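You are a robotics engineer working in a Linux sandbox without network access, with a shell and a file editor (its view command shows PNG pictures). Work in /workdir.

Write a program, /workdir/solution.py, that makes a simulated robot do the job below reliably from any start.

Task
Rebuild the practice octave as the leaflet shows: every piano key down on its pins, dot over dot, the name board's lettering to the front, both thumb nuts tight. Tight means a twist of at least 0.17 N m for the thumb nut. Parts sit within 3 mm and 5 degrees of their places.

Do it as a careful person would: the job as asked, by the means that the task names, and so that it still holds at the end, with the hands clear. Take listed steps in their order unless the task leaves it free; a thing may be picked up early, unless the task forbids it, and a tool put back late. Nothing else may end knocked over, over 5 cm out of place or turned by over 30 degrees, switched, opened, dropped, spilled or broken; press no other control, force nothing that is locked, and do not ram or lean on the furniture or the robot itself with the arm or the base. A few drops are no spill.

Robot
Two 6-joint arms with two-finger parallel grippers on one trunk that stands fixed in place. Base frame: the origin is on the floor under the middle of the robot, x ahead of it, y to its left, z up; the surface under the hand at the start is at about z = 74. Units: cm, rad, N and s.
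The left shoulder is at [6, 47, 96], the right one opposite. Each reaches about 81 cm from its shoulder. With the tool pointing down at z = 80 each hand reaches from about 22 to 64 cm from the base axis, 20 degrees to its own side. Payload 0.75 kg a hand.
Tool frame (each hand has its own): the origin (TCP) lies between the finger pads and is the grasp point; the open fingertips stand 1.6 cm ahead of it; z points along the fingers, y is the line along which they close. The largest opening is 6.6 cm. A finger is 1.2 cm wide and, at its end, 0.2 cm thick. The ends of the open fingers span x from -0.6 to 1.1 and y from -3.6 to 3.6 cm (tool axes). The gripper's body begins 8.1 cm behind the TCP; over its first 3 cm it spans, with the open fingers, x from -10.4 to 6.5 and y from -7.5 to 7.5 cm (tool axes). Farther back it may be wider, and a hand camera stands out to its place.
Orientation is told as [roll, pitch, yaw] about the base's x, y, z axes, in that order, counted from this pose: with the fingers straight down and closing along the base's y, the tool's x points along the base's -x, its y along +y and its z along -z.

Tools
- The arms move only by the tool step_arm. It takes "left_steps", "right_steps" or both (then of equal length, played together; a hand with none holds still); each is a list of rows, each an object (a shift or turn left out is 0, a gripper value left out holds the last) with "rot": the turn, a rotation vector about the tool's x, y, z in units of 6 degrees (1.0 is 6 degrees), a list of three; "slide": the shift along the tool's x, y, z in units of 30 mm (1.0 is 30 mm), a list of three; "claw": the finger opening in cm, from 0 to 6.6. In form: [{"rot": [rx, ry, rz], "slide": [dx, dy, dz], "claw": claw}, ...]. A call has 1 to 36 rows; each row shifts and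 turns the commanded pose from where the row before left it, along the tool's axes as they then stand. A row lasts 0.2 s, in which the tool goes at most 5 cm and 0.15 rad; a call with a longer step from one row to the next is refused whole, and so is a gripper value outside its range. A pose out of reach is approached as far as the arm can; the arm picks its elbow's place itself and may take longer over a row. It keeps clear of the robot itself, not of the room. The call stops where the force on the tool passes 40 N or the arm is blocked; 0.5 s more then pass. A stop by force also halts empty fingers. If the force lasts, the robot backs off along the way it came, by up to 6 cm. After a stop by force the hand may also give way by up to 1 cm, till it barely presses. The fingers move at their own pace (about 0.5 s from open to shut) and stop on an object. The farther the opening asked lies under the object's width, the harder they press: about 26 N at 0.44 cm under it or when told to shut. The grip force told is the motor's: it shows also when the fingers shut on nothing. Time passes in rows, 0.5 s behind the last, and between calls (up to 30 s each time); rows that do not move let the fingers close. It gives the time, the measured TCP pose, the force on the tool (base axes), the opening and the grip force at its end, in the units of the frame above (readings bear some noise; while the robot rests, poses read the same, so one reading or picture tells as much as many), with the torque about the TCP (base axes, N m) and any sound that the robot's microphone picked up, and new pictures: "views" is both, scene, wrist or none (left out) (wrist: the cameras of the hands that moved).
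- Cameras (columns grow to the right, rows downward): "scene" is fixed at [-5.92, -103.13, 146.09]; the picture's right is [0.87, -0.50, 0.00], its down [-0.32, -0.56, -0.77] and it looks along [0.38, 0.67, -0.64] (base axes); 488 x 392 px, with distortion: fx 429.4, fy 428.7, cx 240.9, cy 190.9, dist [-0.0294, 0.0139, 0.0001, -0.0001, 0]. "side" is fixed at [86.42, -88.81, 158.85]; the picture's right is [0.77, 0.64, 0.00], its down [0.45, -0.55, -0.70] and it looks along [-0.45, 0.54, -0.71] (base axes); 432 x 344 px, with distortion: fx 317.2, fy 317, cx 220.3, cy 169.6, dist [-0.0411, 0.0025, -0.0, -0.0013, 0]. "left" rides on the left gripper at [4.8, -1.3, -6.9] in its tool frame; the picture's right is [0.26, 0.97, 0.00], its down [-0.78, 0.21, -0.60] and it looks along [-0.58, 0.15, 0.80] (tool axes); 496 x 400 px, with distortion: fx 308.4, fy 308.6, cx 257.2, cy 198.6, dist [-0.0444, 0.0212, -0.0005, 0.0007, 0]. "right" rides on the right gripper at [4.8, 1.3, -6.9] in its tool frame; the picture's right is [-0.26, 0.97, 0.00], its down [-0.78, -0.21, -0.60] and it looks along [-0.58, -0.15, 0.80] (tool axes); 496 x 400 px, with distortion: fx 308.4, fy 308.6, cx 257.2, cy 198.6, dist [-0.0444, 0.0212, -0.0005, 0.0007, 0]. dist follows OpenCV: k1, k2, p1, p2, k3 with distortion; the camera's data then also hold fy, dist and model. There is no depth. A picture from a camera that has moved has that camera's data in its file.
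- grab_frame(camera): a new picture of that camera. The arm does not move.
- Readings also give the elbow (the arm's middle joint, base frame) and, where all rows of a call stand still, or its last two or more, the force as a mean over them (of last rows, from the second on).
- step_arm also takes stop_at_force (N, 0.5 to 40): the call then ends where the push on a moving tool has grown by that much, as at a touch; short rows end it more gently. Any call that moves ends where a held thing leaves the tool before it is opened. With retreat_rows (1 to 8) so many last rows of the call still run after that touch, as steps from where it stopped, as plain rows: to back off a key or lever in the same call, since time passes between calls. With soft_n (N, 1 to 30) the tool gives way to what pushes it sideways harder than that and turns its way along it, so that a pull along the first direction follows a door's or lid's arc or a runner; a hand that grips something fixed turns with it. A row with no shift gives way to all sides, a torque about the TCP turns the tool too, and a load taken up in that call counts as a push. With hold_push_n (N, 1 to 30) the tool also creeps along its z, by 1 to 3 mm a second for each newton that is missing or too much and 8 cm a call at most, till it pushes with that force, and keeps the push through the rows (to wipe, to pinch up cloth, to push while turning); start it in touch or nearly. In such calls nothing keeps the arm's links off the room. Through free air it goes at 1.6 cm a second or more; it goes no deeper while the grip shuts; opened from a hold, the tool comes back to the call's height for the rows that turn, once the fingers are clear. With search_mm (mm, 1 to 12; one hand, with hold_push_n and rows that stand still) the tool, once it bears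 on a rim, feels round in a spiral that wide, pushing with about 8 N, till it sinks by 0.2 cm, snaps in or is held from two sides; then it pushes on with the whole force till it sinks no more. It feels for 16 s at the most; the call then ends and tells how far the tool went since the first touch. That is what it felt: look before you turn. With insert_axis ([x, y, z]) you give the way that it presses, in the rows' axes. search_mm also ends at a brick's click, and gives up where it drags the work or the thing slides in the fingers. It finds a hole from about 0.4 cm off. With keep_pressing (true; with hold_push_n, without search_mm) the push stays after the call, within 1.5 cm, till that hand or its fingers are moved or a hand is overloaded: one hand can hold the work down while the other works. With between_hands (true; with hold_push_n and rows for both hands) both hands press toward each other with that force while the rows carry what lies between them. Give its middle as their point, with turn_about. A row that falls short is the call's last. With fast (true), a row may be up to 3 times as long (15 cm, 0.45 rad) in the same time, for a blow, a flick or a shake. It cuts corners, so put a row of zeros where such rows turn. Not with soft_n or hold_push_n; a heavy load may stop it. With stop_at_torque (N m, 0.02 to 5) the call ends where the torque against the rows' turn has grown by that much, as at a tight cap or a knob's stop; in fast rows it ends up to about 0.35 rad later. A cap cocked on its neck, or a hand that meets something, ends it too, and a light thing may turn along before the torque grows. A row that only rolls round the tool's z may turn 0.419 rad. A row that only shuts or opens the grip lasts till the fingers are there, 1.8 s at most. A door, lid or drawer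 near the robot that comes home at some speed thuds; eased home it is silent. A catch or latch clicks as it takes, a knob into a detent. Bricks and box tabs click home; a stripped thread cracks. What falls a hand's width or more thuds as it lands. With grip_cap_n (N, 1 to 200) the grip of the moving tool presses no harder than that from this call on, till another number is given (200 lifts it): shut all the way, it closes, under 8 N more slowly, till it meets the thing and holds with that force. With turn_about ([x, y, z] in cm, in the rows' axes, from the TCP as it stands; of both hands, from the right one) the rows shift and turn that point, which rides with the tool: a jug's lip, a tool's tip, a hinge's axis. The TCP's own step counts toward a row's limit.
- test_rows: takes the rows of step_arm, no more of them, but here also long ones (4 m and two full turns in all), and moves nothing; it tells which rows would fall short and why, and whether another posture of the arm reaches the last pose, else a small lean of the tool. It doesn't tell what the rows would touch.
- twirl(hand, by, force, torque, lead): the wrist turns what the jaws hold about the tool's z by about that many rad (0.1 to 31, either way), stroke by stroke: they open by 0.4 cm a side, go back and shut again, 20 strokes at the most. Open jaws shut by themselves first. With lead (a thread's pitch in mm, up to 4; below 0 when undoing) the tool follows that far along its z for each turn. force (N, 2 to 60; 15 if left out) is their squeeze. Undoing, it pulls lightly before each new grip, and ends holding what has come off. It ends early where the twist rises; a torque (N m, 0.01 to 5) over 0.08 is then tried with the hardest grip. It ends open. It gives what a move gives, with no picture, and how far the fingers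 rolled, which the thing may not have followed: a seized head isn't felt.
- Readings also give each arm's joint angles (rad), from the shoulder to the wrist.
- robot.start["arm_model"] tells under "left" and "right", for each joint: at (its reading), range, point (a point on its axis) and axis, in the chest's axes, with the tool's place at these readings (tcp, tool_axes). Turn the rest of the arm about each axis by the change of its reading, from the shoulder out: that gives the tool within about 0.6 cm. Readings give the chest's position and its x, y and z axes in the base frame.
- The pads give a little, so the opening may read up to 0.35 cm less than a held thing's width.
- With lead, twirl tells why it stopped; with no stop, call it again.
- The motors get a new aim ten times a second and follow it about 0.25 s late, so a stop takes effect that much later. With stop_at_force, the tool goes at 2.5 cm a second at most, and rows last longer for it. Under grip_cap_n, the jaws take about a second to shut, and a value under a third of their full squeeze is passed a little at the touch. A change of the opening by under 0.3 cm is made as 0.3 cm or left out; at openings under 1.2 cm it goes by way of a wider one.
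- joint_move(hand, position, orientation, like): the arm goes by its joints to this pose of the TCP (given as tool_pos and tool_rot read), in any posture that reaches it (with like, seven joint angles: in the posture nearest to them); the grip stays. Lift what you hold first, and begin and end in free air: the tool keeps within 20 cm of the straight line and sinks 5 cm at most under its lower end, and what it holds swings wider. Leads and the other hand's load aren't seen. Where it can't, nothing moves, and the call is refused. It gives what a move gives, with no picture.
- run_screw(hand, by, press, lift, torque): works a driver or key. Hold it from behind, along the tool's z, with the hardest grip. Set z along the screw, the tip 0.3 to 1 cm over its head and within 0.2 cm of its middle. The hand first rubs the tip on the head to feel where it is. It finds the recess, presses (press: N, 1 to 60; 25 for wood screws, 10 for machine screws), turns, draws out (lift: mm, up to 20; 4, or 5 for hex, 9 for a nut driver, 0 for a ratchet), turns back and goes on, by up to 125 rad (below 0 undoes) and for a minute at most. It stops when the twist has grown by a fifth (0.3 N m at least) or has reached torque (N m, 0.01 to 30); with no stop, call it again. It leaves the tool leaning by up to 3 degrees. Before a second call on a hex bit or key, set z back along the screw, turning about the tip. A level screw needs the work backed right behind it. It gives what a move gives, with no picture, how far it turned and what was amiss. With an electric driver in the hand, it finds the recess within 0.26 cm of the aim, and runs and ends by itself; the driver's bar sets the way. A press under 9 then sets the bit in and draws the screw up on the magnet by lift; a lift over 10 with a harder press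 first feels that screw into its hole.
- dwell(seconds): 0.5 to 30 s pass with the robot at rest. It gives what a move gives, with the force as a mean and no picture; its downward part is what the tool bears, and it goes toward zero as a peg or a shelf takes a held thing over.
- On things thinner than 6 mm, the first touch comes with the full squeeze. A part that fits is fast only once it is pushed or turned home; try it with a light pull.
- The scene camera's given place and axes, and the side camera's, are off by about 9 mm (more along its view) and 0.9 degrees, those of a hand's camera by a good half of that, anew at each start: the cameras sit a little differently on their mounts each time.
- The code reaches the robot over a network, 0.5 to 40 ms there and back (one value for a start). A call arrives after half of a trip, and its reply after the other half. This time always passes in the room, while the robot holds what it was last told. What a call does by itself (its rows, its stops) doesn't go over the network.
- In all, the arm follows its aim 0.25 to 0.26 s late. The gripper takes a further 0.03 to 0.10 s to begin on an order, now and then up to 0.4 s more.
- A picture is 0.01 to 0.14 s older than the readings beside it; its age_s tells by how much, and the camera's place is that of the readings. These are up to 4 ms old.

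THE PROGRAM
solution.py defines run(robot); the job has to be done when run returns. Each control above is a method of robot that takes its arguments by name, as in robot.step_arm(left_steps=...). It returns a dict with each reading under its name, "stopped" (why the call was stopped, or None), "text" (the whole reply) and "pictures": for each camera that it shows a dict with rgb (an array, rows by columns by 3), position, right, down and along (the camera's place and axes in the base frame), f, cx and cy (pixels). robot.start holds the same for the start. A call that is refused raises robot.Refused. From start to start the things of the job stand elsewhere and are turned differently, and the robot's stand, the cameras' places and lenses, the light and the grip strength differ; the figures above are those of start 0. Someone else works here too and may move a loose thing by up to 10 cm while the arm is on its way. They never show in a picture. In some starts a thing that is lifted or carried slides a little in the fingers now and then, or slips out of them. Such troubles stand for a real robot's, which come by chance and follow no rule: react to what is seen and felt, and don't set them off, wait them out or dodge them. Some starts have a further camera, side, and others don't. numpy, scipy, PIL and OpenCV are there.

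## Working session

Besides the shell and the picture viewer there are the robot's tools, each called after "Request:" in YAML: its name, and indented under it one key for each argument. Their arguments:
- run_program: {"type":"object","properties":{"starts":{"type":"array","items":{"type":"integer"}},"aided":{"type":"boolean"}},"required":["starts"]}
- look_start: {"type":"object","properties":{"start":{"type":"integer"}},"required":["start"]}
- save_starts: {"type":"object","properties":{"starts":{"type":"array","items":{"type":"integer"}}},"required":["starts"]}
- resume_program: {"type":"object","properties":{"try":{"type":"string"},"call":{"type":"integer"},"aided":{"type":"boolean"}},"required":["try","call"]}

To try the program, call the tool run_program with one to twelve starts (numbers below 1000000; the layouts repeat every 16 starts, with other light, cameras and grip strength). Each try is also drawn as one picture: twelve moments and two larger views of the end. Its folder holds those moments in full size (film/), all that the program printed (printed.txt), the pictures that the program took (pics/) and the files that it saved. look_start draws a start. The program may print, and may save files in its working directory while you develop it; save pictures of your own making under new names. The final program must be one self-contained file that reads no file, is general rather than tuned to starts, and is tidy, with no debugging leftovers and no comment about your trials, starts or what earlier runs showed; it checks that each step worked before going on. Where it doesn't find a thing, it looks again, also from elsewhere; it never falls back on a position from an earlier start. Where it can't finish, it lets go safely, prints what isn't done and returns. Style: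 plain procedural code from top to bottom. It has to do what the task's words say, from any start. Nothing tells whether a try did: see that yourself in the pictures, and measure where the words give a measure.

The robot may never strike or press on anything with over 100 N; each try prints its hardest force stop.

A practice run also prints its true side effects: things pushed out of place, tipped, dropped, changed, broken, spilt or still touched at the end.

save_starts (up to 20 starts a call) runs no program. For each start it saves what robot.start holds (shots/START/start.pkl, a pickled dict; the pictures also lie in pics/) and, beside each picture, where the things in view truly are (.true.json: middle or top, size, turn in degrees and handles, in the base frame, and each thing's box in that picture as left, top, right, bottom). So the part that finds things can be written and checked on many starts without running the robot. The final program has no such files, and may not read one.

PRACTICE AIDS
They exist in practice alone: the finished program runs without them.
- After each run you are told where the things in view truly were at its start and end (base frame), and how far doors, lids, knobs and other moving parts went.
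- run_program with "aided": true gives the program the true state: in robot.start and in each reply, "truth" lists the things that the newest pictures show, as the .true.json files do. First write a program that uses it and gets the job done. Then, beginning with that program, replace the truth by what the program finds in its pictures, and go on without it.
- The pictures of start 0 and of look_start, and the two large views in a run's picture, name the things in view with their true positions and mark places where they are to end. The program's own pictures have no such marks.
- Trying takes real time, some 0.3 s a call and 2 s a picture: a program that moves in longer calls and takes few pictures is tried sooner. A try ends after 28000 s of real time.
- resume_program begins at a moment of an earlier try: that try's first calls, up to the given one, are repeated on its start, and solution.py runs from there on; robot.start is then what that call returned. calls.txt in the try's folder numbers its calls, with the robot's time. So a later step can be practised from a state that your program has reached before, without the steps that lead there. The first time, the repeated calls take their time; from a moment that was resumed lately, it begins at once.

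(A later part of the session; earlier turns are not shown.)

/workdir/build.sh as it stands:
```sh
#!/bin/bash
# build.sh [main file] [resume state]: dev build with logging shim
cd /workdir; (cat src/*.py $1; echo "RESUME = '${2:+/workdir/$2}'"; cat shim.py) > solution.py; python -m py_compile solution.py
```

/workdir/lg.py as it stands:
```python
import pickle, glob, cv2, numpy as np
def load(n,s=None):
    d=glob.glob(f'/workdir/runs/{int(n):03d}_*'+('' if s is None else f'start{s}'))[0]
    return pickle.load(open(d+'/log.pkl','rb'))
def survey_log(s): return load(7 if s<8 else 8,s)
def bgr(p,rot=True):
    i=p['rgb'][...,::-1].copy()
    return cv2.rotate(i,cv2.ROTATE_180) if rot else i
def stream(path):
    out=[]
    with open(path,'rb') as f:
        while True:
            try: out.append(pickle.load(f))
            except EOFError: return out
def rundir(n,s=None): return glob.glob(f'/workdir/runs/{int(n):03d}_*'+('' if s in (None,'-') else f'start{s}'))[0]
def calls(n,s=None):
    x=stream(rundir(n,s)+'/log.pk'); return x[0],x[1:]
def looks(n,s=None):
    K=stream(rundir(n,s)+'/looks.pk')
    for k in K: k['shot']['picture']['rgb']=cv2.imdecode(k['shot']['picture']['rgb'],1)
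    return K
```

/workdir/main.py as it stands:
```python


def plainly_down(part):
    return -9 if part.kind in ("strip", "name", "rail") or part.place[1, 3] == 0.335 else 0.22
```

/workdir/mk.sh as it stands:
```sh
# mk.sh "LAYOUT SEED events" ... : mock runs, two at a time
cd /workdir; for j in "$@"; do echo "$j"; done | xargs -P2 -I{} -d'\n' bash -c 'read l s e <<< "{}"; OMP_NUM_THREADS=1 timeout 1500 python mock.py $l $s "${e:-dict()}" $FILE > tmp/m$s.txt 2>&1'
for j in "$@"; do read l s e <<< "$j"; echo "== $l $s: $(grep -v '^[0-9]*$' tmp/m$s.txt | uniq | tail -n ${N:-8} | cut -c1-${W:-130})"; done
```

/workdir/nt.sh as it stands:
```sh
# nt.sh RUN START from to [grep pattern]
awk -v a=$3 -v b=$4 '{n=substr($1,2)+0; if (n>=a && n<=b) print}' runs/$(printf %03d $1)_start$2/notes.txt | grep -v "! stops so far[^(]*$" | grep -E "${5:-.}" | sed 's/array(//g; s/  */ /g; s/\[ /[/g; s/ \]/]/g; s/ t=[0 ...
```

```bash
cd /workdir && for s in 143 144 146 147 148 149 150 151 153; do echo "-- $s"; W=130 ./nt.sh 32 $s 0 9999 "SETBACK|sought|GUESSES|REALIGN"; done
```

```text
-- 143
[61] frame sought [np.float64(0.656046508367688), np.float64(0.6557440460498657)] [-0.079 -0.041 0. 0. 0. 0.003]
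[142] REALIGN [np.float64(0.3855008074414333), np.float64(0.33561963845018716), np.float64(0.33480915427038616), np.float64(0.3351
[165] REALIGN [np.float64(0.3760774785442771), np.float64(0.32698851995049827), np.float64(0.32587453866575683), np.float64(0.1388
[205] REALIGN [np.float64(0.37525505271663495), np.float64(0.3247134450110384), np.float64(0.3265006664577944), np.float64(0.13507
[228] REALIGN [np.float64(0.3574579762075034), np.float64(0.3082892359400436), np.float64(0.30828637828886524), np.float64(0.15901
[263] REALIGN [np.float64(0.35351482638981746), np.float64(0.3001605565049499), np.float64(0.30416669644699484), np.float64(0.3034
[265] REALIGN [np.float64(0.34117698620786063), np.float64(0.2925888789104216), np.float64(0.29518026512541184), np.float64(0.2937
[269] REALIGN [np.float64(0.31872415458320186), np.float64(0.268702133714336), np.float64(0.20289965775795918), np.float64(0.17077
[284] REALIGN [np.float64(0.39977298816498885), np.float64(0.3486815565170625), np.float64(0.348549832651351), np.float64(0.349403
[287] REALIGN [np.float64(0.38401236304270764), np.float64(0.3174753952606033), np.float64(0.3334899844256782), np.float64(0.33331
[293] REALIGN [np.float64(0.30016496291274536), np.float64(0.1875172090134068), np.float64(0.23823820868127218), np.float64(0.2316
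[483] GUESSES 25 0.46 0.46
[491] REALIGN [np.float64(0.3578785115478773), np.float64(0.308203802700543), np.float64(0.30824303974655864), np.float64(0.307332
[503] SETBACK the front strip slipped out of the hand
[514] sought front strip True 0.55 [56.739 10.986 73.984 -0.005 -0.005 -1.446]
[523] GUESSES 5 0.33 0.35
-- 144
[54] sought purple key True 0.65 [29.075 0.403 74.028 -0.055 0.002 -0.017]
[71] frame sought [np.float64(0.6433146995542263), np.float64(0.6432468696650058)] [0.003 -0.106 -0. -0. 0. 0.002]
[157] REALIGN [np.float64(0.3856753095447999), np.float64(0.33466359111154664), np.float64(0.33560803997344363), np.float64(0.3358
[179] REALIGN [np.float64(0.36677265321443003), np.float64(0.14297638111709543), np.float64(0.3161108461853074), np.float64(0.3167
[247] REALIGN [np.float64(0.3728276258576499), np.float64(0.32237389066444916), np.float64(0.32213829261576166), np.float64(0.3226
[264] REALIGN [np.float64(0.36204497090441146), np.float64(0.3127745864746413), np.float64(0.31184126092344916), np.float64(0.3118
[266] REALIGN [np.float64(0.34906074956535654), np.float64(0.2996223517890891), np.float64(0.2995852132317003), np.float64(0.29933
[270] REALIGN [np.float64(0.30162933518766666), np.float64(0.25146966605677806), np.float64(0.2516411483840052), np.float64(0.2526
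[285] REALIGN [np.float64(0.3966455516291279), np.float64(0.3186608843397042), np.float64(0.3169880880881429), np.float64(0.317567
[288] REALIGN [np.float64(0.306116476762873), np.float64(0.2575668777818271), np.float64(0.2551742971594621), np.float64(0.2552761
[291] REALIGN [np.float64(0.35564684343165887), np.float64(0.30363450112644874), np.float64(0.3044348663929626), np.float64(0.3041
[294] REALIGN [np.float64(0.3134307083721053), np.float64(0.17064815213489967), np.float64(0.26332640021856196), np.float64(0.2624
[363] GUESSES 25 0.5 0.5
[382] GUESSES 25 0.48 0.48
[382] REALIGN [np.float64(0.3897587673458279), np.float64(0.3410589056158157), np.float64(0.3409564877864578), np.float64(0.341095
[388] REALIGN [np.float64(0.3523190062635866), np.float64(0.3028731356330349), np.float64(0.3036547180318665), np.float64(0.302554
[439] GUESSES 25 0.47 0.47
[446] REALIGN [np.float64(0.39112519752741826), np.float64(0.33192416668850966), np.float64(0.33051629933793525), np.float64(0.331
[504] SETBACK the name board is not where it was
[516] sought name board True 0.64 [54.745 3.318 74.06 -0.008 -0.014 1.596]
-- 146
[61] frame sought [np.float64(0.6968318988757978), np.float64(0.6968539145334213)] [0.049 0.214 0. 0. -0. -0.013]
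[148] REALIGN [np.float64(0.36338412442118645), np.float64(0.31384409935796503), np.float64(0.14457910051799075), np.float64(0.155
[176] REALIGN [np.float64(0.3278527349750551), np.float64(0.27915654423746383), np.float64(0.14278820257302224), np.float64(0.1458
[219] REALIGN [np.float64(0.37405325439508424), np.float64(0.32386710078361575), np.float64(0.32449168849523224), np.float64(0.148
[246] REALIGN [np.float64(0.3828750058907707), np.float64(0.33303721375077283), np.float64(0.33275289681131576), np.float64(0.2108
[287] REALIGN [np.float64(0.39573042940572123), np.float64(0.3456692813621385), np.float64(0.25658033323209856), np.float64(0.3463
[291] REALIGN [np.float64(0.3454116773526612), np.float64(0.29618291143655706), np.float64(0.19856684218883383), np.float64(0.1560
[314] REALIGN [np.float64(0.30198352003365375), np.float64(0.26390987224268636), np.float64(0.1675289486051485), np.float64(0.2212
-- 147
[61] frame sought [np.float64(0.6615420278409357), np.float64(0.6615325365974459)] [0.007 0.135 -0. 0. 0. -0.009]
[89] SETBACK the orange key is not where it was
[100] sought orange key True 0.71 [35.801 17.782 73.993 0.004 -0.003 0.014]
[160] REALIGN [np.float64(0.33712676705927586), np.float64(0.2870560644670265), np.float64(0.28706726789282455), np.float64(0.2870
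[185] REALIGN [np.float64(0.3737209301697612), np.float64(0.2874891156803201), np.float64(0.3240987655974804), np.float64(0.324222
[249] REALIGN [np.float64(0.3961133476739868), np.float64(0.34575938097828424), np.float64(0.3456835997828242), np.float64(0.34592
[284] REALIGN [np.float64(0.39226363778250256), np.float64(0.339781134580793), np.float64(0.34226505270701646), np.float64(0.34405
[290] REALIGN [np.float64(0.38719936429265356), np.float64(0.3396324062555174), np.float64(0.33678121722968646), np.float64(0.3367
[307] REALIGN [np.float64(0.34432947342800213), np.float64(0.2934735631027385), np.float64(0.294357668064779), np.float64(0.292591
[309] REALIGN [np.float64(0.321945200711327), np.float64(0.26942131077334636), np.float64(0.27281244463401816), np.float64(0.27542
[313] REALIGN [np.float64(0.39406525297733785), np.float64(0.24331400627246277), np.float64(0.3422191665998921), np.float64(0.3449
[382] GUESSES 25 0.53 0.53
[417] SETBACK the black key slipped out of the hand
[429] sought black key True 0.67 [39.007 3.922 74.753 0.032 -2.241 -2.167]
[469] GUESSES 25 0.48 0.48
[509] GUESSES 25 0.41 0.41
-- 148
[60] frame sought [np.float64(0.6894632260896667), np.float64(0.6893406674044202)] [0.083 -0.026 0. 0. -0. 0.001]
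[82] REALIGN [np.float64(0.37281525936033677), np.float64(0.13316019860010705), np.float64(0.3200684938788425), np.float64(0.17755
[156] REALIGN [np.float64(0.3852709196232348), np.float64(0.30779670831449624), np.float64(0.33529020283747174), np.float64(0.2852
[258] REALIGN [np.float64(0.3547018888515592), np.float64(0.3194987898395757), np.float64(0.30480846336721723), np.float64(0.30398
[280] REALIGN [np.float64(0.36698146134298626), np.float64(0.3226887936488707), np.float64(0.17302256956426906), np.float64(0.3231
[455] GUESSES 25 0.38 0.38
[751] GUESSES 25 0.4 0.49
-- 149
[62] frame sought [np.float64(0.6825805642167428), np.float64(0.6826313200756852)] [0.022 0.179 0. 0. -0. -0.007]
[172] REALIGN [np.float64(0.37119036953032425), np.float64(0.22785919866998475), np.float64(0.32016360828594653), np.float64(0.322
[215] REALIGN [np.float64(0.36959241854078223), np.float64(0.222091636322565), np.float64(0.32125812543545823), np.float64(0.32160
[229] REALIGN [np.float64(0.3702030923239737), np.float64(0.3197856479755236), np.float64(0.32102889361708264), np.float64(0.32107
[233] REALIGN [np.float64(0.36977056007854237), np.float64(0.3194979809695652), np.float64(0.32053326485088707), np.float64(0.3191
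[235] REALIGN [np.float64(0.360608831688168), np.float64(0.3115653191511351), np.float64(0.3104408539060625), np.float64(0.3101704
[239] REALIGN [np.float64(0.34159464858510274), np.float64(0.29103859255258946), np.float64(0.29147119021516277), np.float64(0.291
[273] REALIGN [np.float64(0.3587370946273626), np.float64(0.30846872278936266), np.float64(0.3082868515801733), np.float64(0.30865
[275] REALIGN [np.float64(0.3785327773294964), np.float64(0.3207653236085805), np.float64(0.32675053510581026), np.float64(0.32551
[279] REALIGN [np.float64(0.3204762667991525), np.float64(0.1994500751440181), np.float64(0.27335636188392803), np.float64(0.27012
[301] GUESSES 25 0.25 0.5
[301] REALIGN [np.float64(0.36553611014174864), np.float64(0.23355781302748937), np.float64(0.3159327217031344), np.float64(0.3157
[306] REALIGN [np.float64(0.39673443614779247), np.float64(0.31702359064755736), np.float64(0.3502589581163859), np.float64(0.3501
[309] REALIGN [np.float64(0.29368444461478516), np.float64(0.23473049801799253), np.float64(0.24318776332047456), np.float64(0.248
[471] SETBACK the grip missed the cheek block
[482] sought cheek block True 0.52 [66.196 -12.623 73.915 -0.03 -0.028 -1.159]
[584] REALIGN [np.float64(0.39665867169011815), np.float64(0.346612500999249), np.float64(0.34523645469941383), np.float64(0.34615
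[587] REALIGN [np.float64(0.3992482118704267), np.float64(0.34937418051196795), np.float64(0.34943779675098), np.float64(0.3489204
-- 150
[63] frame sought [np.float64(0.6863306440160144), np.float64(0.6862552211816229)] [-0.042 0.134 0. 0. -0. -0.01]
[150] REALIGN [np.float64(0.3812048132275183), np.float64(0.333351132831516), np.float64(0.3310348493868782), np.float64(0.3322395
[174] REALIGN [np.float64(0.3764919316103577), np.float64(0.3266989949294784), np.float64(0.3261862338340581), np.float64(0.156652
[237] REALIGN [np.float64(0.39905737837152255), np.float64(0.3499940591895902), np.float64(0.347763719060439), np.float64(0.346444
[241] REALIGN [np.float64(0.3765085011333779), np.float64(0.3270092484186455), np.float64(0.32669697633571076), np.float64(0.23348
[276] REALIGN [np.float64(0.3716156778925932), np.float64(0.32124006590525744), np.float64(0.32138674513636684), np.float64(0.3210
[278] REALIGN [np.float64(0.3974876142148529), np.float64(0.3476854960530567), np.float64(0.3454689494158456), np.float64(0.347667
[282] REALIGN [np.float64(0.34394774787407173), np.float64(0.29985931233429125), np.float64(0.2963714318448524), np.float64(0.2948
[299] REALIGN [np.float64(0.3794278018968166), np.float64(0.3284842335369465), np.float64(0.3308184712823872), np.float64(0.330518
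[306] REALIGN [np.float64(0.39265698763105), np.float64(0.3102337651724319), np.float64(0.3372497865663243), np.float64(0.26100763
[382] GUESSES 25 0.51 0.51
[421] GUESSES 25 0.44 0.44
[569] REALIGN [np.float64(0.38699516227534636), np.float64(0.337074325254216), np.float64(0.3369006668751103), np.float64(0.336807
[572] REALIGN [np.float64(0.37883081249422773), np.float64(0.3288486306076109), np.float64(0.32914382795650765), np.float64(0.3287
-- 151
[61] frame sought [np.float64(0.7020931014441463), np.float64(0.7021419357610424)] [-0.043 0.214 0. 0. -0. -0.011]
[65] SETBACK the red key is not where it was
[76] sought red key True 0.65 [30.901 -34.586 74.004 -0.004 -0.001 0.03]
[159] REALIGN [np.float64(0.37360717793727427), np.float64(0.3235359291396546), np.float64(0.1856419302793258), np.float64(0.16377
[184] REALIGN [np.float64(0.3836541476452473), np.float64(0.33180688512382794), np.float64(0.15861946635220625), np.float64(0.1234
[224] REALIGN [np.float64(0.340619439215564), np.float64(0.2906104371900932), np.float64(0.29624101757986776), np.float64(0.119369
[241] REALIGN [np.float64(0.3882558126435324), np.float64(0.3382220315610229), np.float64(0.33511327490672194), np.float64(0.33661
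[243] REALIGN [np.float64(0.3792778311657056), np.float64(0.3295356504214505), np.float64(0.3246771555789954), np.float64(0.208202
[247] REALIGN [np.float64(0.3532842422186345), np.float64(0.3038789132328136), np.float64(0.20241953974819998), np.float64(0.11831
[287] REALIGN [np.float64(0.33716361201669776), np.float64(0.28810960491382015), np.float64(0.20153038718896313), np.float64(0.161
[309] REALIGN [np.float64(0.32764639539868406), np.float64(0.2766820727729294), np.float64(0.15132055692358787), np.float64(0.2305
-- 153
[61] frame sought [np.float64(0.6362620569051517), np.float64(0.6362887597496204)] [0.003 0.249 0. 0. -0. -0.011]
[148] REALIGN [np.float64(0.35275569505839977), np.float64(0.30649481748430585), np.float64(0.303192013130872), np.float64(0.30267
[171] REALIGN [np.float64(0.33606099927415684), np.float64(0.2602711229756995), np.float64(0.28704191678017893), np.float64(0.2645
[236] REALIGN [np.float64(0.385865552217236), np.float64(0.33595042505567957), np.float64(0.3360551377023467), np.float64(0.136302
[250] SETBACK the purple key slipped out of the hand
[261] sought purple key True 0.7 [36.6 10.586 73.973 -0.009 -0.005 0.011]
[290] REALIGN [np.float64(0.363751705616066), np.float64(0.3133529428717843), np.float64(0.3142268303027326), np.float64(0.1248350
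[292] REALIGN [np.float64(0.3634509080804828), np.float64(0.30876383786133005), np.float64(0.31430360992604545), np.float64(0.3149
[296] REALIGN [np.float64(0.3156593749082084), np.float64(0.1936719063169257), np.float64(0.26503196164601894), np.float64(0.09649
[321] REALIGN [np.float64(0.3604725763911311), np.float64(0.18810842020620505), np.float64(0.12951645309500012), np.float64(0.1168
[411] SETBACK the black key slipped out of the hand
[422] sought black key True 0.57 [36.564 6.944 74.038 -0.001 -0.003 -0.071]
[517] SETBACK the cheek block slipped out of the hand
[525] sought cheek block True 0.51 [60.314 -10.952 75.163 1.032 -1.514 -1.477]
[534] SETBACK the hands cannot turn the cheek block over
[554] sought cheek block True 0.53 [43.15 4.222 75.259 0.531 -1.917 -1.925]
[620] REALIGN [np.float64(0.34572174467028016), np.float64(0.29584867263103026), np.float64(0.2963705581084958), np.float64(0.2959
[623] REALIGN [np.float64(0.34407275373569624), np.float64(0.2949060399342983), np.float64(0.29501484396216165), np.float64(0.2943
[626] REALIGN [np.float64(0.3551282967448079), np.float64(0.304598251252029), np.float64(0.3042683991727994), np.float64(0.3047840
[691] SETBACK the name board slipped out of the hand
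[702] sought name board True 0.69 [64.536 16.677 73.866 -0.027 -0.007 1.64]
```

```bash
cd /workdir && W=150 ./nt.sh 32 149 462 500 | grep -v "REALIGN\|checkpoint"; echo; W=150 ./nt.sh 32 153 505 600 | grep -v "REALIGN\|checkpoint"; python lk.py 32 149 "[465,468]" 0.9 2
```

```text
[464] checked 0.49 0.47 76.0 [-0.026 -0.045 0.028 -0.006 -0.004 -0.001] [-0.018 0.074] [24.129 -15.826 74. -0. 0. -0.014] [0.208 0.091 0.013 0.002 0.0
[464] dot black key None
[464] == cheek block right 6.17 0 0.6 True
[466] sight cheek block right 0.68 0.58 122.0 [0.066 -0.091 -0. -0. 0. 0.001] [-0.052 -0.008 -0.061 0.003 -0.002 0.002]
[468] sight cheek block right 0.65 0.56 139.0 [0.078 -0.004 -0. -0. 0. -0.001] [-0.033 -0.004 -0.065 0.004 0. 0.003]
[470] gripped 0.0 [-0.053 -0.152 0.061 -0.003 -0.003 0.002]
[471] SETBACK the grip missed the cheek block
[482] sought cheek block True 0.52 [66.196 -12.623 73.915 -0.03 -0.028 -1.159]
[482] == cheek block right 6.42 0 -0.6 True
[484] sight cheek block right 0.68 0.67 103.0 [-0.064 0.029 0. -0. 0. -0.004] [0.04 0.053 0.035 -0.001 -0.001 -0.]
[487] sight cheek block right 0.66 0.67 125.0 [-0.017 0.007 0. -0. 0. -0.002] [0.07 0.061 0.045 -0.001 -0.002 0.]
[490] gripped 2.36 [-0.017 -0.022 0.063 0.003 -0.001 0.001]
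[492] inspect 0.35 0.38 113.0 0.0 0.0 [0.035 -0.054 0.301 0.008 0.008 -0.007] [-0.026 -0.029 0.019 -0.002 0. -0.001]
[494] inspect 0.43 0.45 112.0 0.32 69.0 [0.02 -0.025 0.084 0.005 -0.013 -0.004] [0.002 -0.041 0.021 0. 0. -0.001]
[497] set down [-0.006 0.088 -0.173 0.004 0.002 0.002] -1.9
[499] == cheek block left 0.0 0 0 False

[507] checked 0.45 0.44 90.0 [-0.083 0.057 0.011 0.015 -0.007 -0.002] [-0.067 0.088] [24.209 -15.834 74. -0. 0. -0.009] [0.049 -0.036 0.006 -0.003 -0.
[507] dot black key None
[507] == cheek block right 3.28 -0.6 0 True
[509] sight cheek block right 0.45 0.45 112.0 [0.16 -0.044 -0. 0. -0. 0.002] [0.065 -0.008 -0.063 0.003 0.002 0.002]
[511] sight cheek block right 0.6 0.53 150.0 [0.055 -0.011 -0. 0. -0. -0.004] [0.033 0.019 -0.037 0.005 0.002 0.005]
[514] gripped 2.31 [-0.087 0.091 0.012 0. 0. 0.001]
[516] inspect 0.58 0.62 131.0 0.0 0.0 [-0.022 0.058 0.032 0.007 0.004 -0.007] [0.102 -0.03 -0.068 0.001 0.002 0.]
[517] ! stopped in row 4 (right hand): the held thing left the tool; the commanded pose is now the measured one
[517] SETBACK the cheek block slipped out of the hand
[525] sought cheek block True 0.51 [60.314 -10.952 75.163 1.032 -1.514 -1.477]
[525] == cheek block right 0.66 0.3 0 False
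[527] sight cheek block right 0.4 0.52 89.0 [0.107 0.102 0. -0. 0. 0.001] [0.012 -0.127 -0.011 -0.001 0.001 0.001]
[529] sight cheek block right 0.62 0.49 124.0 [0.015 0.001 0. 0. 0. -0.011] [-0.032 -0.182 0.16 -0.003 0.002 0.003]
[532] gripped 4.32 [0.026 -0.047 0.093 -0.002 0.002 0.003]
[534] inspect 0.5 0.32 131.0 0.3 187.0 [0.021 -0.045 -0.093 0.001 0.004 -0.002] [-0.006 -0.052 0.082 0.003 -0.003 0.002]
[534] SETBACK the hands cannot turn the cheek block over
[538] inspect 0.56 0.74 145.0 0.26 19.0 [0.012 -0. -0.04 -0. -0.005 -0.005] [0.051 0.038 -0.057 -0.001 0.001 0.]
[541] set down [0.178 0.12 0.179 0.005 -0.005 0.] 4.5
[554] sought cheek block True 0.53 [43.15 4.222 75.259 0.531 -1.917 -1.925]
[554] == cheek block left 0.0 0 0 False
[556] sight cheek block left 0.64 0.72 80.0 [-0.004 -0.084 0. -0. 0. -0.011] [0.088 -0.083 0.133 0.002 -0. -0.001]
[558] sight cheek block left 0.71 0.77 106.0 [0.008 0.051 0. -0. 0. 0.007] [0.06 -0.13 0.162 -0.003 -0.002 -0.001]
[560] gripped 4.32 [-0.049 -0.03 -0.105 0.001 0.003 -0.004]
[562] inspect 0.62 0.64 119.0 0.57 491.0 [-0.083 0.008 -0.019 0.002 0.003 0.002] [0.015 -0.015 0.01 0.005 -0. -0.003]
[562] meeting left -0.26 0 5.57 0.3
[564] inspect 0.59 0.69 124.0 0.62 305.0 [0.042 -0.017 -0.024 0.004 0.002 -0.002] [0.096 0.022 -0.02 0.001 0.001 -0.001]
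[566] offered 0.57 0.58 60.0 [0.22 0.119 -0.241 -0.017 0.007 0.007]
[568] offered 0.63 0.62 117.0 [-0.033 -0.244 0.173 0.017 -0.003 0.004]
[570] offered 0.66 0.65 192.0 [0.022 0.015 -0.008 0.002 0.001 -0.001]
[572] gripped 2.31 [0.157 0.061 -0.027 0.002 -0.005 -0.002]
[575] inspect 0.66 0.55 71.0 0.47 52.0 [0.052 0.006 -0.061 0.001 -0.008 -0.003] [-0.089 0.017 -0.006 0.003 0. -0.001]
[578] inspect 0.68 0.71 104.0 0.22 213.0 [0.049 -0.039 -0.126 0.001 0. -0.005] [-0.119 -0.03 0.092 0.001 -0.001 -0.002]
[581] set down [0.001 0.092 -0.217 -0.001 0.001 0.001] 0.3
[583] == cheek block left 0.0 0 0 False
[586] sight cheek block left 0.48 0.5 109.0 [-0.033 0.109 -0. -0. 0. 0.001] [0.051 -0.022 0.011 -0. 0.004 0.001]
[588] sight cheek block left 0.47 0.47 143.0 [-0.046 -0.05 -0. -0. 0. 0.] [-0.004 0.044 -0.07 0.003 0.004 -0.003]
[590] gripped 2.31 [0.05 -0.118 0.004 -0.001 0.002 0.003]
[592] inspect 0.46 0.45 108.0 0.38 71.0 [-0.025 0.022 0.016 -0.004 -0.015 -0.004] [0.04 0.037 -0.024 0. 0.001 -0.001]
[594] inspect 0.44 0.43 115.0 0.47 598.0 [0.006 -0. 0.001 -0.001 0.01 -0.005] [0.056 -0.033 0.059 -0.002 0. 0.001]
[597] inspect 0.42 0.4 115.0 0.5 494.0 [0.056 0.008 0.004 -0.001 -0.001 -0.005] [0.087 -0.036 0.065 -0.002 -0. 0.002]
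[599] inspect 0.42 0.29 108.0 0.47 534.0 [-0.063 -0.002 -0.003 -0.003 0.004 -0.002] [0.084 -0.019 0.065 -0.001 -0. 0.002]
[599] hover [-0.005 -0.08 1.738 -0.007 0.005 -0.001] -1.9
[600] down [0.018 0.011 0.462 0.002 0.001 -0.002] [0.2, -1.3, -1.9]
```

```bash
cd /workdir && ./build.sh main.py && bash mk.sh "11 2003 dict(fitted=12)" && rm -rf tmp/src_v33 && cp -r src tmp/src_v33; df -h /workdir | tail -1; du -sh runs
```

```text
== 11 2003:    <mock 204> hit frame 3.79 -0.22
   <mock 206> hit frame 3.59 -0.2
   <mock 207> hit frame 2.46 -0.21
The octave is rebuilt and both thumb nuts are tight.
mock: placed 20 nuts [np.float64(0.0), np.float64(0.0)] calls 426 real 90
/dev/vda        252G   17G   66G  20% /
14G	runs
```

Request:
run_program:
  starts: [154,155,156,157,158,159,160,161,162,167]

```text
start 154: the program ran to its end; ended at 1761 s after 854 calls; force stops 0; side effects: none; picture: runs/033_start154/film.png
truly, at the start (base frame, cm): red dot piano key middle [34.1, -35.5, 74.9], turned -92.0 degrees; orange dot piano key middle [38.3, 17.6, 74.9], turned -88.0 degrees; yellow dot piano key middle [36.5, -45.8, 74.9], turned -90.0 degrees; green dot piano key middle [35.8, 0.8, 74.9], turned -89.0 degrees; teal dot piano key middle [38.5, 27.3, 74.9], turned -91.0 degrees; blue dot piano key middle [34.2, -61.0, 74.9], turned -91.0 degrees; purple dot piano key middle [34.6, 12.1, 74.9], turned -89.0 degrees; pink dot piano key middle [36.1, -41.5, 74.9], turned -89.0 degrees; black piano key middle [41.0, 22.1, 75.5], turned -92.0 degrees; black piano key middle [34.9, 6.8, 75.5], turned -81.0 degrees; black piano key middle [31.8, -31.1, 75.5], turned -90.0 degrees; black piano key middle [32.8, -53.9, 75.5], turned -79.0 degrees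; black piano key middle [47.2, 35.7, 75.5], turned -104.0 degrees; cheek block middle [69.1, 8.9, 76.2], turned 56.0 degrees; cheek block middle [60.5, -7.5, 76.2], turned 39.0 degrees; front strip middle [55.0, 17.5, 75.1], turned -95.0 degrees
truly, at the end (base frame, cm): red dot piano key middle [38.1, -8.6, 77.8], turned -90.0 degrees; orange dot piano key middle [38.1, -10.9, 77.8], turned -90.0 degrees; yellow dot piano key middle [38.1, -13.3, 77.8], turned -90.0 degrees; green dot piano key middle [38.2, -15.6, 77.8], turned -90.0 degrees; teal dot piano key middle [38.2, -18.0, 77.8], turned -90.0 degrees; blue dot piano key middle [37.9, -20.3, 77.8], turned -90.0 degrees; purple dot piano key middle [37.9, -22.7, 77.8], turned -90.0 degrees; pink dot piano key middle [38.0, -25.0, 77.8], turned -91.0 degrees; black piano key middle [40.4, -12.4, 78.4], turned -91.0 degrees; black piano key middle [40.5, -16.5, 78.4], turned -90.0 degrees; black piano key middle [40.3, -19.2, 78.4], turned -90.0 degrees; black piano key middle [40.4, -21.8, 78.4], turned -90.0 degrees; black piano key middle [40.4, -9.6, 78.4], turned -91.0 degrees; cheek block middle [31.1, -6.0, 77.9], turned -90.0 degrees; cheek block middle [31.0, -27.5, 77.9], turned -90.0 degrees; front strip middle [24.3, -16.8, 76.8], turned -90.0 degrees
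The octave is rebuilt and both thumb nuts are tight.

start 155: the program ran to its end; ended at 1760 s after 877 calls; force stops 0; side effects: none; picture: runs/033_start155/film.png
truly, at the start (base frame, cm): red dot piano key middle [39.0, -41.7, 74.9], turned -89.0 degrees; orange dot piano key middle [37.8, 13.5, 74.9], turned -92.0 degrees; yellow dot piano key middle [36.2, -52.4, 74.9], turned -94.0 degrees; green dot piano key middle [38.5, -3.2, 74.9], turned -96.0 degrees; teal dot piano key middle [42.7, 21.4, 74.9], turned 87.0 degrees; blue dot piano key middle [36.3, -64.4, 74.9], turned -96.0 degrees; purple dot piano key middle [35.3, 6.7, 74.9], turned -90.0 degrees; pink dot piano key middle [39.3, -46.1, 74.9], turned -91.0 degrees; black piano key middle [39.4, 17.2, 75.5], turned -90.0 degrees; black piano key middle [37.4, 3.1, 75.5], turned -90.0 degrees; black piano key middle [49.2, -36.2, 75.5], turned -92.0 degrees; black piano key middle [33.4, -58.3, 75.5], turned -97.0 degrees; black piano key middle [38.0, 27.8, 75.5], turned -90.0 degrees; cheek block middle [58.3, -8.3, 76.2], turned -171.0 degrees; cheek block middle [62.4, -30.8, 76.2], turned -100.0 degrees; front strip middle [42.3, 33.9, 75.1], turned -174.0 degrees
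truly, at the end (base frame, cm): red dot piano key middle [39.7, -11.7, 77.8], turned -90.0 degrees; orange dot piano key middle [39.6, -14.0, 77.8], turned -90.0 degrees; yellow dot piano key middle [39.6, -16.4, 77.8], turned -90.0 degrees; green dot piano key middle [39.7, -18.8, 77.8], turned -90.0 degrees; teal dot piano key middle [39.8, -21.1, 77.8], turned -90.0 degrees; blue dot piano key middle [39.7, -23.5, 77.8], turned -90.0 degrees; purple dot piano key middle [39.8, -25.8, 77.8], turned -90.0 degrees; pink dot piano key middle [39.6, -28.1, 77.8], turned -90.0 degrees; black piano key middle [42.1, -15.4, 78.4], turned -89.0 degrees; black piano key middle [42.1, -19.6, 78.4], turned -90.0 degrees; black piano key middle [42.0, -22.3, 78.4], turned -90.0 degrees; black piano key middle [42.0, -25.0, 78.4], turned -90.0 degrees; black piano key middle [41.9, -12.6, 78.4], turned -90.0 degrees; cheek block middle [32.6, -9.2, 77.9], turned -90.0 degrees; cheek block middle [32.7, -30.7, 77.9], turned -90.0 degrees; front strip middle [25.8, -20.0, 76.8], turned -90.0 degrees
The octave is rebuilt and both thumb nuts are tight.

start 156: the program ran to its end; ended at 1756 s after 864 calls; force stops 0; side effects: none; picture: runs/033_start156/film.png
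truly, at the start (base frame, cm): red dot piano key middle [34.2, -26.9, 74.9], turned -90.0 degrees; orange dot piano key middle [31.0, 27.0, 74.9], turned -95.0 degrees; yellow dot piano key middle [32.6, -37.9, 74.9], turned -86.0 degrees; green dot piano key middle [33.9, 11.5, 74.9], turned -94.0 degrees; teal dot piano key middle [31.0, 38.5, 74.9], turned -87.0 degrees; blue dot piano key middle [32.8, -48.1, 74.9], turned -87.0 degrees; purple dot piano key middle [34.2, 22.0, 74.9], turned -90.0 degrees; pink dot piano key middle [34.3, -32.0, 74.9], turned -89.0 degrees; black piano key middle [38.1, 33.3, 75.5], turned -88.0 degrees; black piano key middle [33.6, 17.0, 75.5], turned -84.0 degrees; black piano key middle [42.9, -20.2, 75.5], turned -89.0 degrees; black piano key middle [34.4, -42.8, 75.5], turned -94.0 degrees; black piano key middle [39.0, 48.3, 75.5], turned 102.0 degrees; cheek block middle [55.3, -1.1, 76.2], turned 4.0 degrees; cheek block middle [73.5, -37.4, 76.2], turned 72.0 degrees; front strip middle [50.7, 13.6, 75.1], turned 91.0 degrees
truly, at the end (base frame, cm): red dot piano key middle [36.1, 3.4, 77.8], turned -90.0 degrees; orange dot piano key middle [36.2, 1.1, 77.8], turned -90.0 degrees; yellow dot piano key middle [36.2, -1.2, 77.8], turned -89.0 degrees; green dot piano key middle [36.3, -3.6, 77.8], turned -90.0 degrees; teal dot piano key middle [36.3, -6.0, 77.8], turned -90.0 degrees; blue dot piano key middle [36.1, -8.3, 77.8], turned -89.0 degrees; purple dot piano key middle [36.2, -10.7, 77.8], turned -89.0 degrees; pink dot piano key middle [36.3, -13.0, 77.8], turned -90.0 degrees; black piano key middle [38.6, -0.3, 78.4], turned -90.0 degrees; black piano key middle [38.6, -4.5, 78.4], turned -90.0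 degrees; black piano key middle [38.5, -7.1, 78.4], turned -89.0 degrees; black piano key middle [38.5, -9.8, 78.4], turned -90.0 degrees; black piano key middle [38.6, 2.5, 78.4], turned -90.0 degrees; cheek block middle [29.1, 5.9, 77.9], turned -90.0 degrees; cheek block middle [29.2, -15.6, 77.9], turned -90.0 degrees; front strip middle [22.4, -4.9, 76.8], turned 90.0 degrees
Setback: the cheek block is not where it was.
The octave is rebuilt and both thumb nuts are tight.

start 157: the program ran to its end; ended at 1876 s after 953 calls; force stops 0; side effects: none; picture: runs/033_start157/film.png
truly, at the start (base frame, cm): red dot piano key middle [39.8, -26.6, 74.9], turned -92.0 degrees; orange dot piano key middle [40.3, 27.4, 74.9], turned -89.0 degrees; yellow dot piano key middle [42.7, -37.4, 74.9], turned -89.0 degrees; green dot piano key middle [40.4, 11.3, 74.9], turned -89.0 degrees; teal dot piano key middle [39.8, 37.4, 74.9], turned -86.0 degrees; blue dot piano key middle [48.1, -50.0, 74.9], turned -92.0 degrees; purple dot piano key middle [43.8, 21.6, 74.9], turned -87.0 degrees; pink dot piano key middle [41.3, -32.1, 74.9], turned -95.0 degrees; black piano key middle [45.1, 31.6, 75.5], turned -91.0 degrees; black piano key middle [46.6, 16.9, 75.5], turned -90.0 degrees; black piano key middle [51.3, -20.7, 75.5], turned -94.0 degrees; black piano key middle [41.9, -43.4, 75.5], turned 82.0 degrees; black piano key middle [44.5, 44.1, 75.5], turned -103.0 degrees; cheek block middle [71.0, 15.1, 76.2], turned -166.0 degrees; cheek block middle [68.3, -6.9, 76.2], turned -65.0 degrees; front strip middle [60.7, 22.4, 75.1], turned -89.0 degrees
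truly, at the end (base frame, cm): red dot piano key middle [41.9, 5.0, 77.8], turned -89.0 degrees; orange dot piano key middle [41.9, 2.6, 77.8], turned -89.0 degrees; yellow dot piano key middle [41.9, 0.2, 77.8], turned -89.0 degrees; green dot piano key middle [42.1, -2.1, 77.8], turned -89.0 degrees; teal dot piano key middle [42.1, -4.5, 77.8], turned -89.0 degrees; blue dot piano key middle [42.1, -6.8, 77.8], turned -89.0 degrees; purple dot piano key middle [42.1, -9.1, 77.8], turned -89.0 degrees; pink dot piano key middle [42.1, -11.5, 77.8], turned -90.0 degrees; black piano key middle [44.3, 1.2, 78.4], turned -89.0 degrees; black piano key middle [44.3, -2.9, 78.4], turned -90.0 degrees; black piano key middle [44.4, -5.6, 78.4], turned -89.0 degrees; black piano key middle [44.3, -8.3, 78.4], turned -90.0 degrees; black piano key middle [44.3, 4.0, 78.4], turned -89.0 degrees; cheek block middle [34.9, 7.4, 77.9], turned -89.0 degrees; cheek block middle [35.1, -14.1, 77.9], turned -89.0 degrees; front strip middle [28.2, -3.5, 76.8], turned -89.0 degrees
The octave is rebuilt and both thumb nuts are tight.

start 158: the program ran to its end; ended at 1758 s after 871 calls; force stops 0; side effects: none; picture: runs/033_start158/film.png
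truly, at the start (base frame, cm): red dot piano key middle [38.5, -35.9, 74.9], turned -91.0 degrees; orange dot piano key middle [42.2, 17.5, 74.9], turned -90.0 degrees; yellow dot piano key middle [39.1, -47.6, 74.9], turned -86.0 degrees; green dot piano key middle [34.3, 1.1, 74.9], turned -88.0 degrees; teal dot piano key middle [40.2, 27.3, 74.9], turned -97.0 degrees; blue dot piano key middle [39.7, -59.6, 74.9], turned -74.0 degrees; purple dot piano key middle [42.0, 12.0, 74.9], turned 91.0 degrees; pink dot piano key middle [39.9, -41.7, 74.9], turned -85.0 degrees; black piano key middle [39.8, 21.7, 75.5], turned -92.0 degrees; black piano key middle [38.3, 7.5, 75.5], turned -93.0 degrees; black piano key middle [34.3, -29.3, 75.5], turned -90.0 degrees; black piano key middle [38.7, -52.2, 75.5], turned -88.0 degrees; black piano key middle [46.1, 37.3, 75.5], turned 99.0 degrees; cheek block middle [62.4, -4.8, 76.2], turned 98.0 degrees; cheek block middle [78.6, -42.4, 76.2], turned 169.0 degrees; front strip middle [68.6, 12.4, 75.1], turned -89.0 degrees
truly, at the end (base frame, cm): red dot piano key middle [37.9, -8.9, 77.8], turned -91.0 degrees; orange dot piano key middle [38.1, -11.3, 77.8], turned -91.0 degrees; yellow dot piano key middle [38.0, -13.6, 77.8], turned -91.0 degrees; green dot piano key middle [38.0, -16.0, 77.8], turned -91.0 degrees; teal dot piano key middle [38.0, -18.3, 77.8], turned -91.0 degrees; blue dot piano key middle [37.8, -20.7, 77.8], turned -91.0 degrees; purple dot piano key middle [37.8, -23.0, 77.8], turned -91.0 degrees; pink dot piano key middle [37.8, -25.4, 77.8], turned -91.0 degrees; black piano key middle [40.2, -12.7, 78.4], turned -91.0 degrees; black piano key middle [40.2, -16.8, 78.4], turned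 -91.0 degrees; black piano key middle [40.2, -19.5, 78.4], turned -91.0 degrees; black piano key middle [40.2, -22.2, 78.4], turned -91.0 degrees; black piano key middle [40.3, -9.9, 78.4], turned -91.0 degrees; cheek block middle [31.0, -6.3, 77.9], turned -92.0 degrees; cheek block middle [30.8, -27.8, 77.9], turned -91.0 degrees; front strip middle [24.1, -16.9, 76.8], turned -91.0 degrees
The octave is rebuilt and both thumb nuts are tight.

start 159: the program ran to its end; ended at 1630 s after 792 calls; force stops 0; side effects: none; picture: runs/033_start159/film.png
truly, at the start (base frame, cm): red dot piano key middle [33.8, -37.2, 74.9], turned -90.0 degrees; orange dot piano key middle [34.0, 15.8, 74.9], turned -89.0 degrees; yellow dot piano key middle [32.9, -46.2, 74.9], turned -94.0 degrees; green dot piano key middle [29.8, 2.5, 74.9], turned -94.0 degrees; teal dot piano key middle [33.0, 27.5, 74.9], turned -90.0 degrees; blue dot piano key middle [31.6, -58.4, 74.9], turned -90.0 degrees; purple dot piano key middle [31.7, 10.1, 74.9], turned -90.0 degrees; pink dot piano key middle [32.4, -41.3, 74.9], turned -89.0 degrees; black piano key middle [35.5, 22.2, 75.5], turned 89.0 degrees; black piano key middle [34.4, 6.8, 75.5], turned -90.0 degrees; black piano key middle [42.1, -30.6, 75.5], turned -92.0 degrees; black piano key middle [29.7, -52.5, 75.5], turned -88.0 degrees; black piano key middle [31.0, 36.0, 75.5], turned -62.0 degrees; cheek block middle [58.2, -24.7, 76.2], turned -5.0 degrees; cheek block middle [63.4, -37.4, 76.2], turned 177.0 degrees; front strip middle [56.6, 11.0, 75.1], turned -82.0 degrees
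truly, at the end (base frame, cm): red dot piano key middle [36.9, -7.6, 77.8], turned -90.0 degrees; orange dot piano key middle [36.9, -9.9, 77.8], turned -90.0 degrees; yellow dot piano key middle [36.9, -12.3, 77.8], turned -90.0 degrees; green dot piano key middle [37.0, -14.6, 77.8], turned -90.0 degrees; teal dot piano key middle [37.0, -17.0, 77.8], turned -90.0 degrees; blue dot piano key middle [36.9, -19.3, 77.8], turned -90.0 degrees; purple dot piano key middle [36.9, -21.7, 77.8], turned -90.0 degrees; pink dot piano key middle [36.8, -24.0, 77.8], turned -90.0 degrees; black piano key middle [39.3, -11.3, 78.4], turned -90.0 degrees; black piano key middle [39.2, -15.5, 78.4], turned -90.0 degrees; black piano key middle [39.2, -18.2, 78.4], turned -90.0 degrees; black piano key middle [39.2, -20.9, 78.4], turned -90.0 degrees; black piano key middle [39.2, -8.5, 78.4], turned -90.0 degrees; cheek block middle [29.9, -5.1, 77.9], turned -89.0 degrees; cheek block middle [29.9, -26.5, 77.9], turned -90.0 degrees; front strip middle [23.1, -15.8, 76.8], turned -90.0 degrees
The octave is rebuilt and both thumb nuts are tight.

start 160: the program ran to its end; ended at 1691 s after 813 calls; force stops 0; side effects: none; picture: runs/033_start160/film.png
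truly, at the start (base frame, cm): red dot piano key middle [34.3, -47.0, 74.9], turned -85.0 degrees; orange dot piano key middle [37.2, 6.7, 74.9], turned -91.0 degrees; yellow dot piano key middle [32.8, -57.8, 74.9], turned -92.0 degrees; green dot piano key middle [33.0, -7.0, 74.9], turned -89.0 degrees; teal dot piano key middle [33.5, 16.4, 74.9], turned -92.0 degrees; blue dot piano key middle [33.9, -71.8, 74.9], turned -61.0 degrees; purple dot piano key middle [29.0, 0.6, 74.9], turned -91.0 degrees; pink dot piano key middle [34.5, -52.1, 74.9], turned -90.0 degrees; black piano key middle [36.6, 11.0, 75.5], turned -90.0 degrees; black piano key middle [34.3, -3.2, 75.5], turned -90.0 degrees; black piano key middle [34.1, -39.8, 75.5], turned -89.0 degrees; black piano key middle [36.0, -62.2, 75.5], turned -90.0 degrees; black piano key middle [34.1, 22.9, 75.5], turned -80.0 degrees; cheek block middle [54.9, -34.6, 76.2], turned 14.0 degrees; cheek block middle [62.0, -51.5, 76.2], turned 170.0 degrees; front strip middle [58.0, -2.3, 75.1], turned -88.0 degrees
truly, at the end (base frame, cm): red dot piano key middle [36.5, -16.7, 77.8], turned -90.0 degrees; orange dot piano key middle [36.5, -19.0, 77.8], turned -89.0 degrees; yellow dot piano key middle [36.5, -21.4, 77.8], turned -89.0 degrees; green dot piano key middle [36.7, -23.7, 77.8], turned -89.0 degrees; teal dot piano key middle [36.7, -26.1, 77.8], turned -90.0 degrees; blue dot piano key middle [36.6, -28.4, 77.8], turned -90.0 degrees; purple dot piano key middle [36.5, -30.8, 77.8], turned -90.0 degrees; pink dot piano key middle [36.6, -33.1, 77.8], turned -90.0 degrees; black piano key middle [38.9, -20.5, 78.4], turned -90.0 degrees; black piano key middle [38.9, -24.5, 78.4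], turned -90.0 degrees; black piano key middle [38.9, -27.3, 78.4], turned -90.0 degrees; black piano key middle [39.0, -29.9, 78.4], turned -90.0 degrees; black piano key middle [38.8, -17.6, 78.4], turned -90.0 degrees; cheek block middle [29.4, -14.2, 77.9], turned -89.0 degrees; cheek block middle [29.7, -35.7, 77.9], turned -89.0 degrees; front strip middle [22.8, -25.1, 76.8], turned -89.0 degrees
Setback: the orange key is not where it was.
The octave is rebuilt and both thumb nuts are tight.

start 161: the program ran to its end; ended at 1784 s after 863 calls; force stops 0; side effects: none; picture: runs/033_start161/film.png
truly, at the start (base frame, cm): red dot piano key middle [34.9, -36.5, 74.9], turned -86.0 degrees; orange dot piano key middle [37.0, 16.3, 74.9], turned -90.0 degrees; yellow dot piano key middle [38.2, -47.7, 74.9], turned -82.0 degrees; green dot piano key middle [40.9, -0.1, 74.9], turned -91.0 degrees; teal dot piano key middle [35.6, 28.2, 74.9], turned -90.0 degrees; blue dot piano key middle [42.1, -61.2, 74.9], turned -91.0 degrees; purple dot piano key middle [36.6, 11.8, 74.9], turned -87.0 degrees; pink dot piano key middle [38.1, -41.7, 74.9], turned -92.0 degrees; black piano key middle [37.5, 23.3, 75.5], turned -83.0 degrees; black piano key middle [38.6, 6.0, 75.5], turned -89.0 degrees; black piano key middle [41.9, -31.7, 75.5], turned -89.0 degrees; black piano key middle [44.7, -54.6, 75.5], turned 89.0 degrees; black piano key middle [36.4, 33.2, 75.5], turned -84.0 degrees; cheek block middle [67.6, 6.4, 76.2], turned 163.0 degrees; cheek block middle [58.3, -28.8, 76.2], turned 161.0 degrees; front strip middle [56.0, 17.0, 75.1], turned -91.0 degrees
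truly, at the end (base frame, cm): red dot piano key middle [37.5, -8.1, 77.8], turned -91.0 degrees; orange dot piano key middle [37.4, -10.4, 77.8], turned -91.0 degrees; yellow dot piano key middle [37.4, -12.8, 77.8], turned -91.0 degrees; green dot piano key middle [37.4, -15.1, 77.8], turned -91.0 degrees; teal dot piano key middle [37.4, -17.5, 77.8], turned -91.0 degrees; blue dot piano key middle [37.2, -19.8, 77.8], turned -91.0 degrees; purple dot piano key middle [37.1, -22.2, 77.8], turned -91.0 degrees; pink dot piano key middle [37.1, -24.5, 77.8], turned -92.0 degrees; black piano key middle [39.7, -11.9, 78.4], turned -91.0 degrees; black piano key middle [39.6, -16.1, 78.4], turned -91.0 degrees; black piano key middle [39.6, -18.7, 78.4], turned -91.0 degrees; black piano key middle [39.4, -21.4, 78.4], turned -92.0 degrees; black piano key middle [39.8, -9.1, 78.4], turned -91.0 degrees; cheek block middle [30.6, -5.4, 77.9], turned -91.0 degrees; cheek block middle [30.0, -26.9, 77.9], turned -92.0 degrees; front strip middle [23.5, -16.0, 76.8], turned -91.0 degrees
Setback: the teal key is not where it was.
The octave is rebuilt and both thumb nuts are tight.

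start 162: the program ran to its end; ended at 1869 s after 894 calls; force stops 0; side effects: none; picture: runs/033_start162/film.png
truly, at the start (base frame, cm): red dot piano key middle [34.1, -37.5, 74.9], turned -93.0 degrees; orange dot piano key middle [36.7, 17.9, 74.9], turned -93.0 degrees; yellow dot piano key middle [43.2, -46.2, 74.9], turned -89.0 degrees; green dot piano key middle [38.0, 1.5, 74.9], turned -84.0 degrees; teal dot piano key middle [39.2, 26.7, 74.9], turned -87.0 degrees; blue dot piano key middle [38.0, -57.5, 74.9], turned -90.0 degrees; purple dot piano key middle [37.4, 11.8, 74.9], turned -91.0 degrees; pink dot piano key middle [35.9, -42.0, 74.9], turned -91.0 degrees; black piano key middle [37.3, 21.9, 75.5], turned -90.0 degrees; black piano key middle [39.4, 6.8, 75.5], turned -90.0 degrees; black piano key middle [36.5, -33.3, 75.5], turned -90.0 degrees; black piano key middle [32.3, -51.0, 75.5], turned -90.0 degrees; black piano key middle [32.9, 34.9, 75.5], turned -94.0 degrees; cheek block middle [61.7, -20.7, 76.2], turned -158.0 degrees; cheek block middle [60.3, -4.4, 76.2], turned 35.0 degrees; front strip middle [68.1, 25.9, 75.1], turned 69.0 degrees
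truly, at the end (base frame, cm): red dot piano key middle [37.8, -7.8, 77.8], turned -91.0 degrees; orange dot piano key middle [37.8, -10.2, 77.8], turned -91.0 degrees; yellow dot piano key middle [37.6, -12.5, 77.8], turned -91.0 degrees; green dot piano key middle [37.8, -14.9, 77.8], turned -91.0 degrees; teal dot piano key middle [37.7, -17.3, 77.8], turned -91.0 degrees; blue dot piano key middle [37.6, -19.6, 77.8], turned -91.0 degrees; purple dot piano key middle [37.6, -21.9, 77.8], turned -91.0 degrees; pink dot piano key middle [37.5, -24.3, 77.8], turned -91.0 degrees; black piano key middle [40.0, -11.7, 78.4], turned -91.0 degrees; black piano key middle [40.0, -15.8, 78.4], turned -92.0 degrees; black piano key middle [40.0, -18.4, 78.4], turned -91.0 degrees; black piano key middle [39.8, -21.1, 78.4], turned -91.0 degrees; black piano key middle [40.2, -8.8, 78.4], turned -91.0 degrees; cheek block middle [30.4, -26.7, 77.9], turned -91.0 degrees; cheek block middle [30.8, -5.2, 77.9], turned -91.0 degrees; front strip middle [23.9, -15.8, 76.8], turned 89.0 degrees
Setback: the green key is not where it was.
Setback: the thumb nut does not go down on its stud.
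The octave is rebuilt and both thumb nuts are tight.

start 167: the program ran to its end; ended at 1792 s after 885 calls; force stops 0; side effects: none; picture: runs/033_start167/film.png
truly, at the start (base frame, cm): red dot piano key middle [38.0, -36.5, 74.9], turned -90.0 degrees; orange dot piano key middle [35.1, 17.9, 74.9], turned -92.0 degrees; yellow dot piano key middle [39.3, -47.9, 74.9], turned -87.0 degrees; green dot piano key middle [34.2, 2.8, 74.9], turned -91.0 degrees; teal dot piano key middle [37.9, 26.4, 74.9], turned -90.0 degrees; blue dot piano key middle [37.8, -61.7, 74.9], turned -102.0 degrees; purple dot piano key middle [34.7, 11.7, 74.9], turned -95.0 degrees; pink dot piano key middle [38.3, -41.1, 74.9], turned -88.0 degrees; black piano key middle [39.4, 22.2, 75.5], turned -90.0 degrees; black piano key middle [39.4, 6.8, 75.5], turned -90.0 degrees; black piano key middle [37.3, -30.9, 75.5], turned -89.0 degrees; black piano key middle [41.7, -53.6, 75.5], turned -91.0 degrees; black piano key middle [31.7, 36.2, 75.5], turned -86.0 degrees; cheek block middle [61.1, -3.9, 76.2], turned 135.0 degrees; cheek block middle [67.6, -30.5, 76.2], turned 0.0 degrees; front strip middle [55.0, 17.1, 75.1], turned -92.0 degrees
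truly, at the end (base frame, cm): red dot piano key middle [38.0, -8.7, 77.8], turned -91.0 degrees; orange dot piano key middle [38.0, -11.1, 77.8], turned -91.0 degrees; yellow dot piano key middle [38.0, -13.4, 77.8], turned -91.0 degrees; green dot piano key middle [38.0, -15.8, 77.8], turned -91.0 degrees; teal dot piano key middle [38.0, -18.1, 77.8], turned -91.0 degrees; blue dot piano key middle [37.9, -20.5, 77.8], turned -91.0 degrees; purple dot piano key middle [37.8, -22.8, 77.8], turned -91.0 degrees; pink dot piano key middle [37.8, -25.2, 77.8], turned -91.0 degrees; black piano key middle [40.3, -12.5, 78.4], turned -91.0 degrees; black piano key middle [40.2, -16.7, 78.4], turned -91.0 degrees; black piano key middle [40.2, -19.4, 78.4], turned -91.0 degrees; black piano key middle [40.2, -22.0, 78.4], turned -91.0 degrees; black piano key middle [40.4, -9.7, 78.4], turned -91.0 degrees; cheek block middle [31.0, -6.1, 77.9], turned -91.0 degrees; cheek block middle [30.8, -27.6, 77.9], turned -91.0 degrees; front strip middle [24.1, -16.7, 76.8], turned -91.0 degrees
Setback: the purple key is not where it was.
The octave is rebuilt and both thumb nuts are tight.
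```

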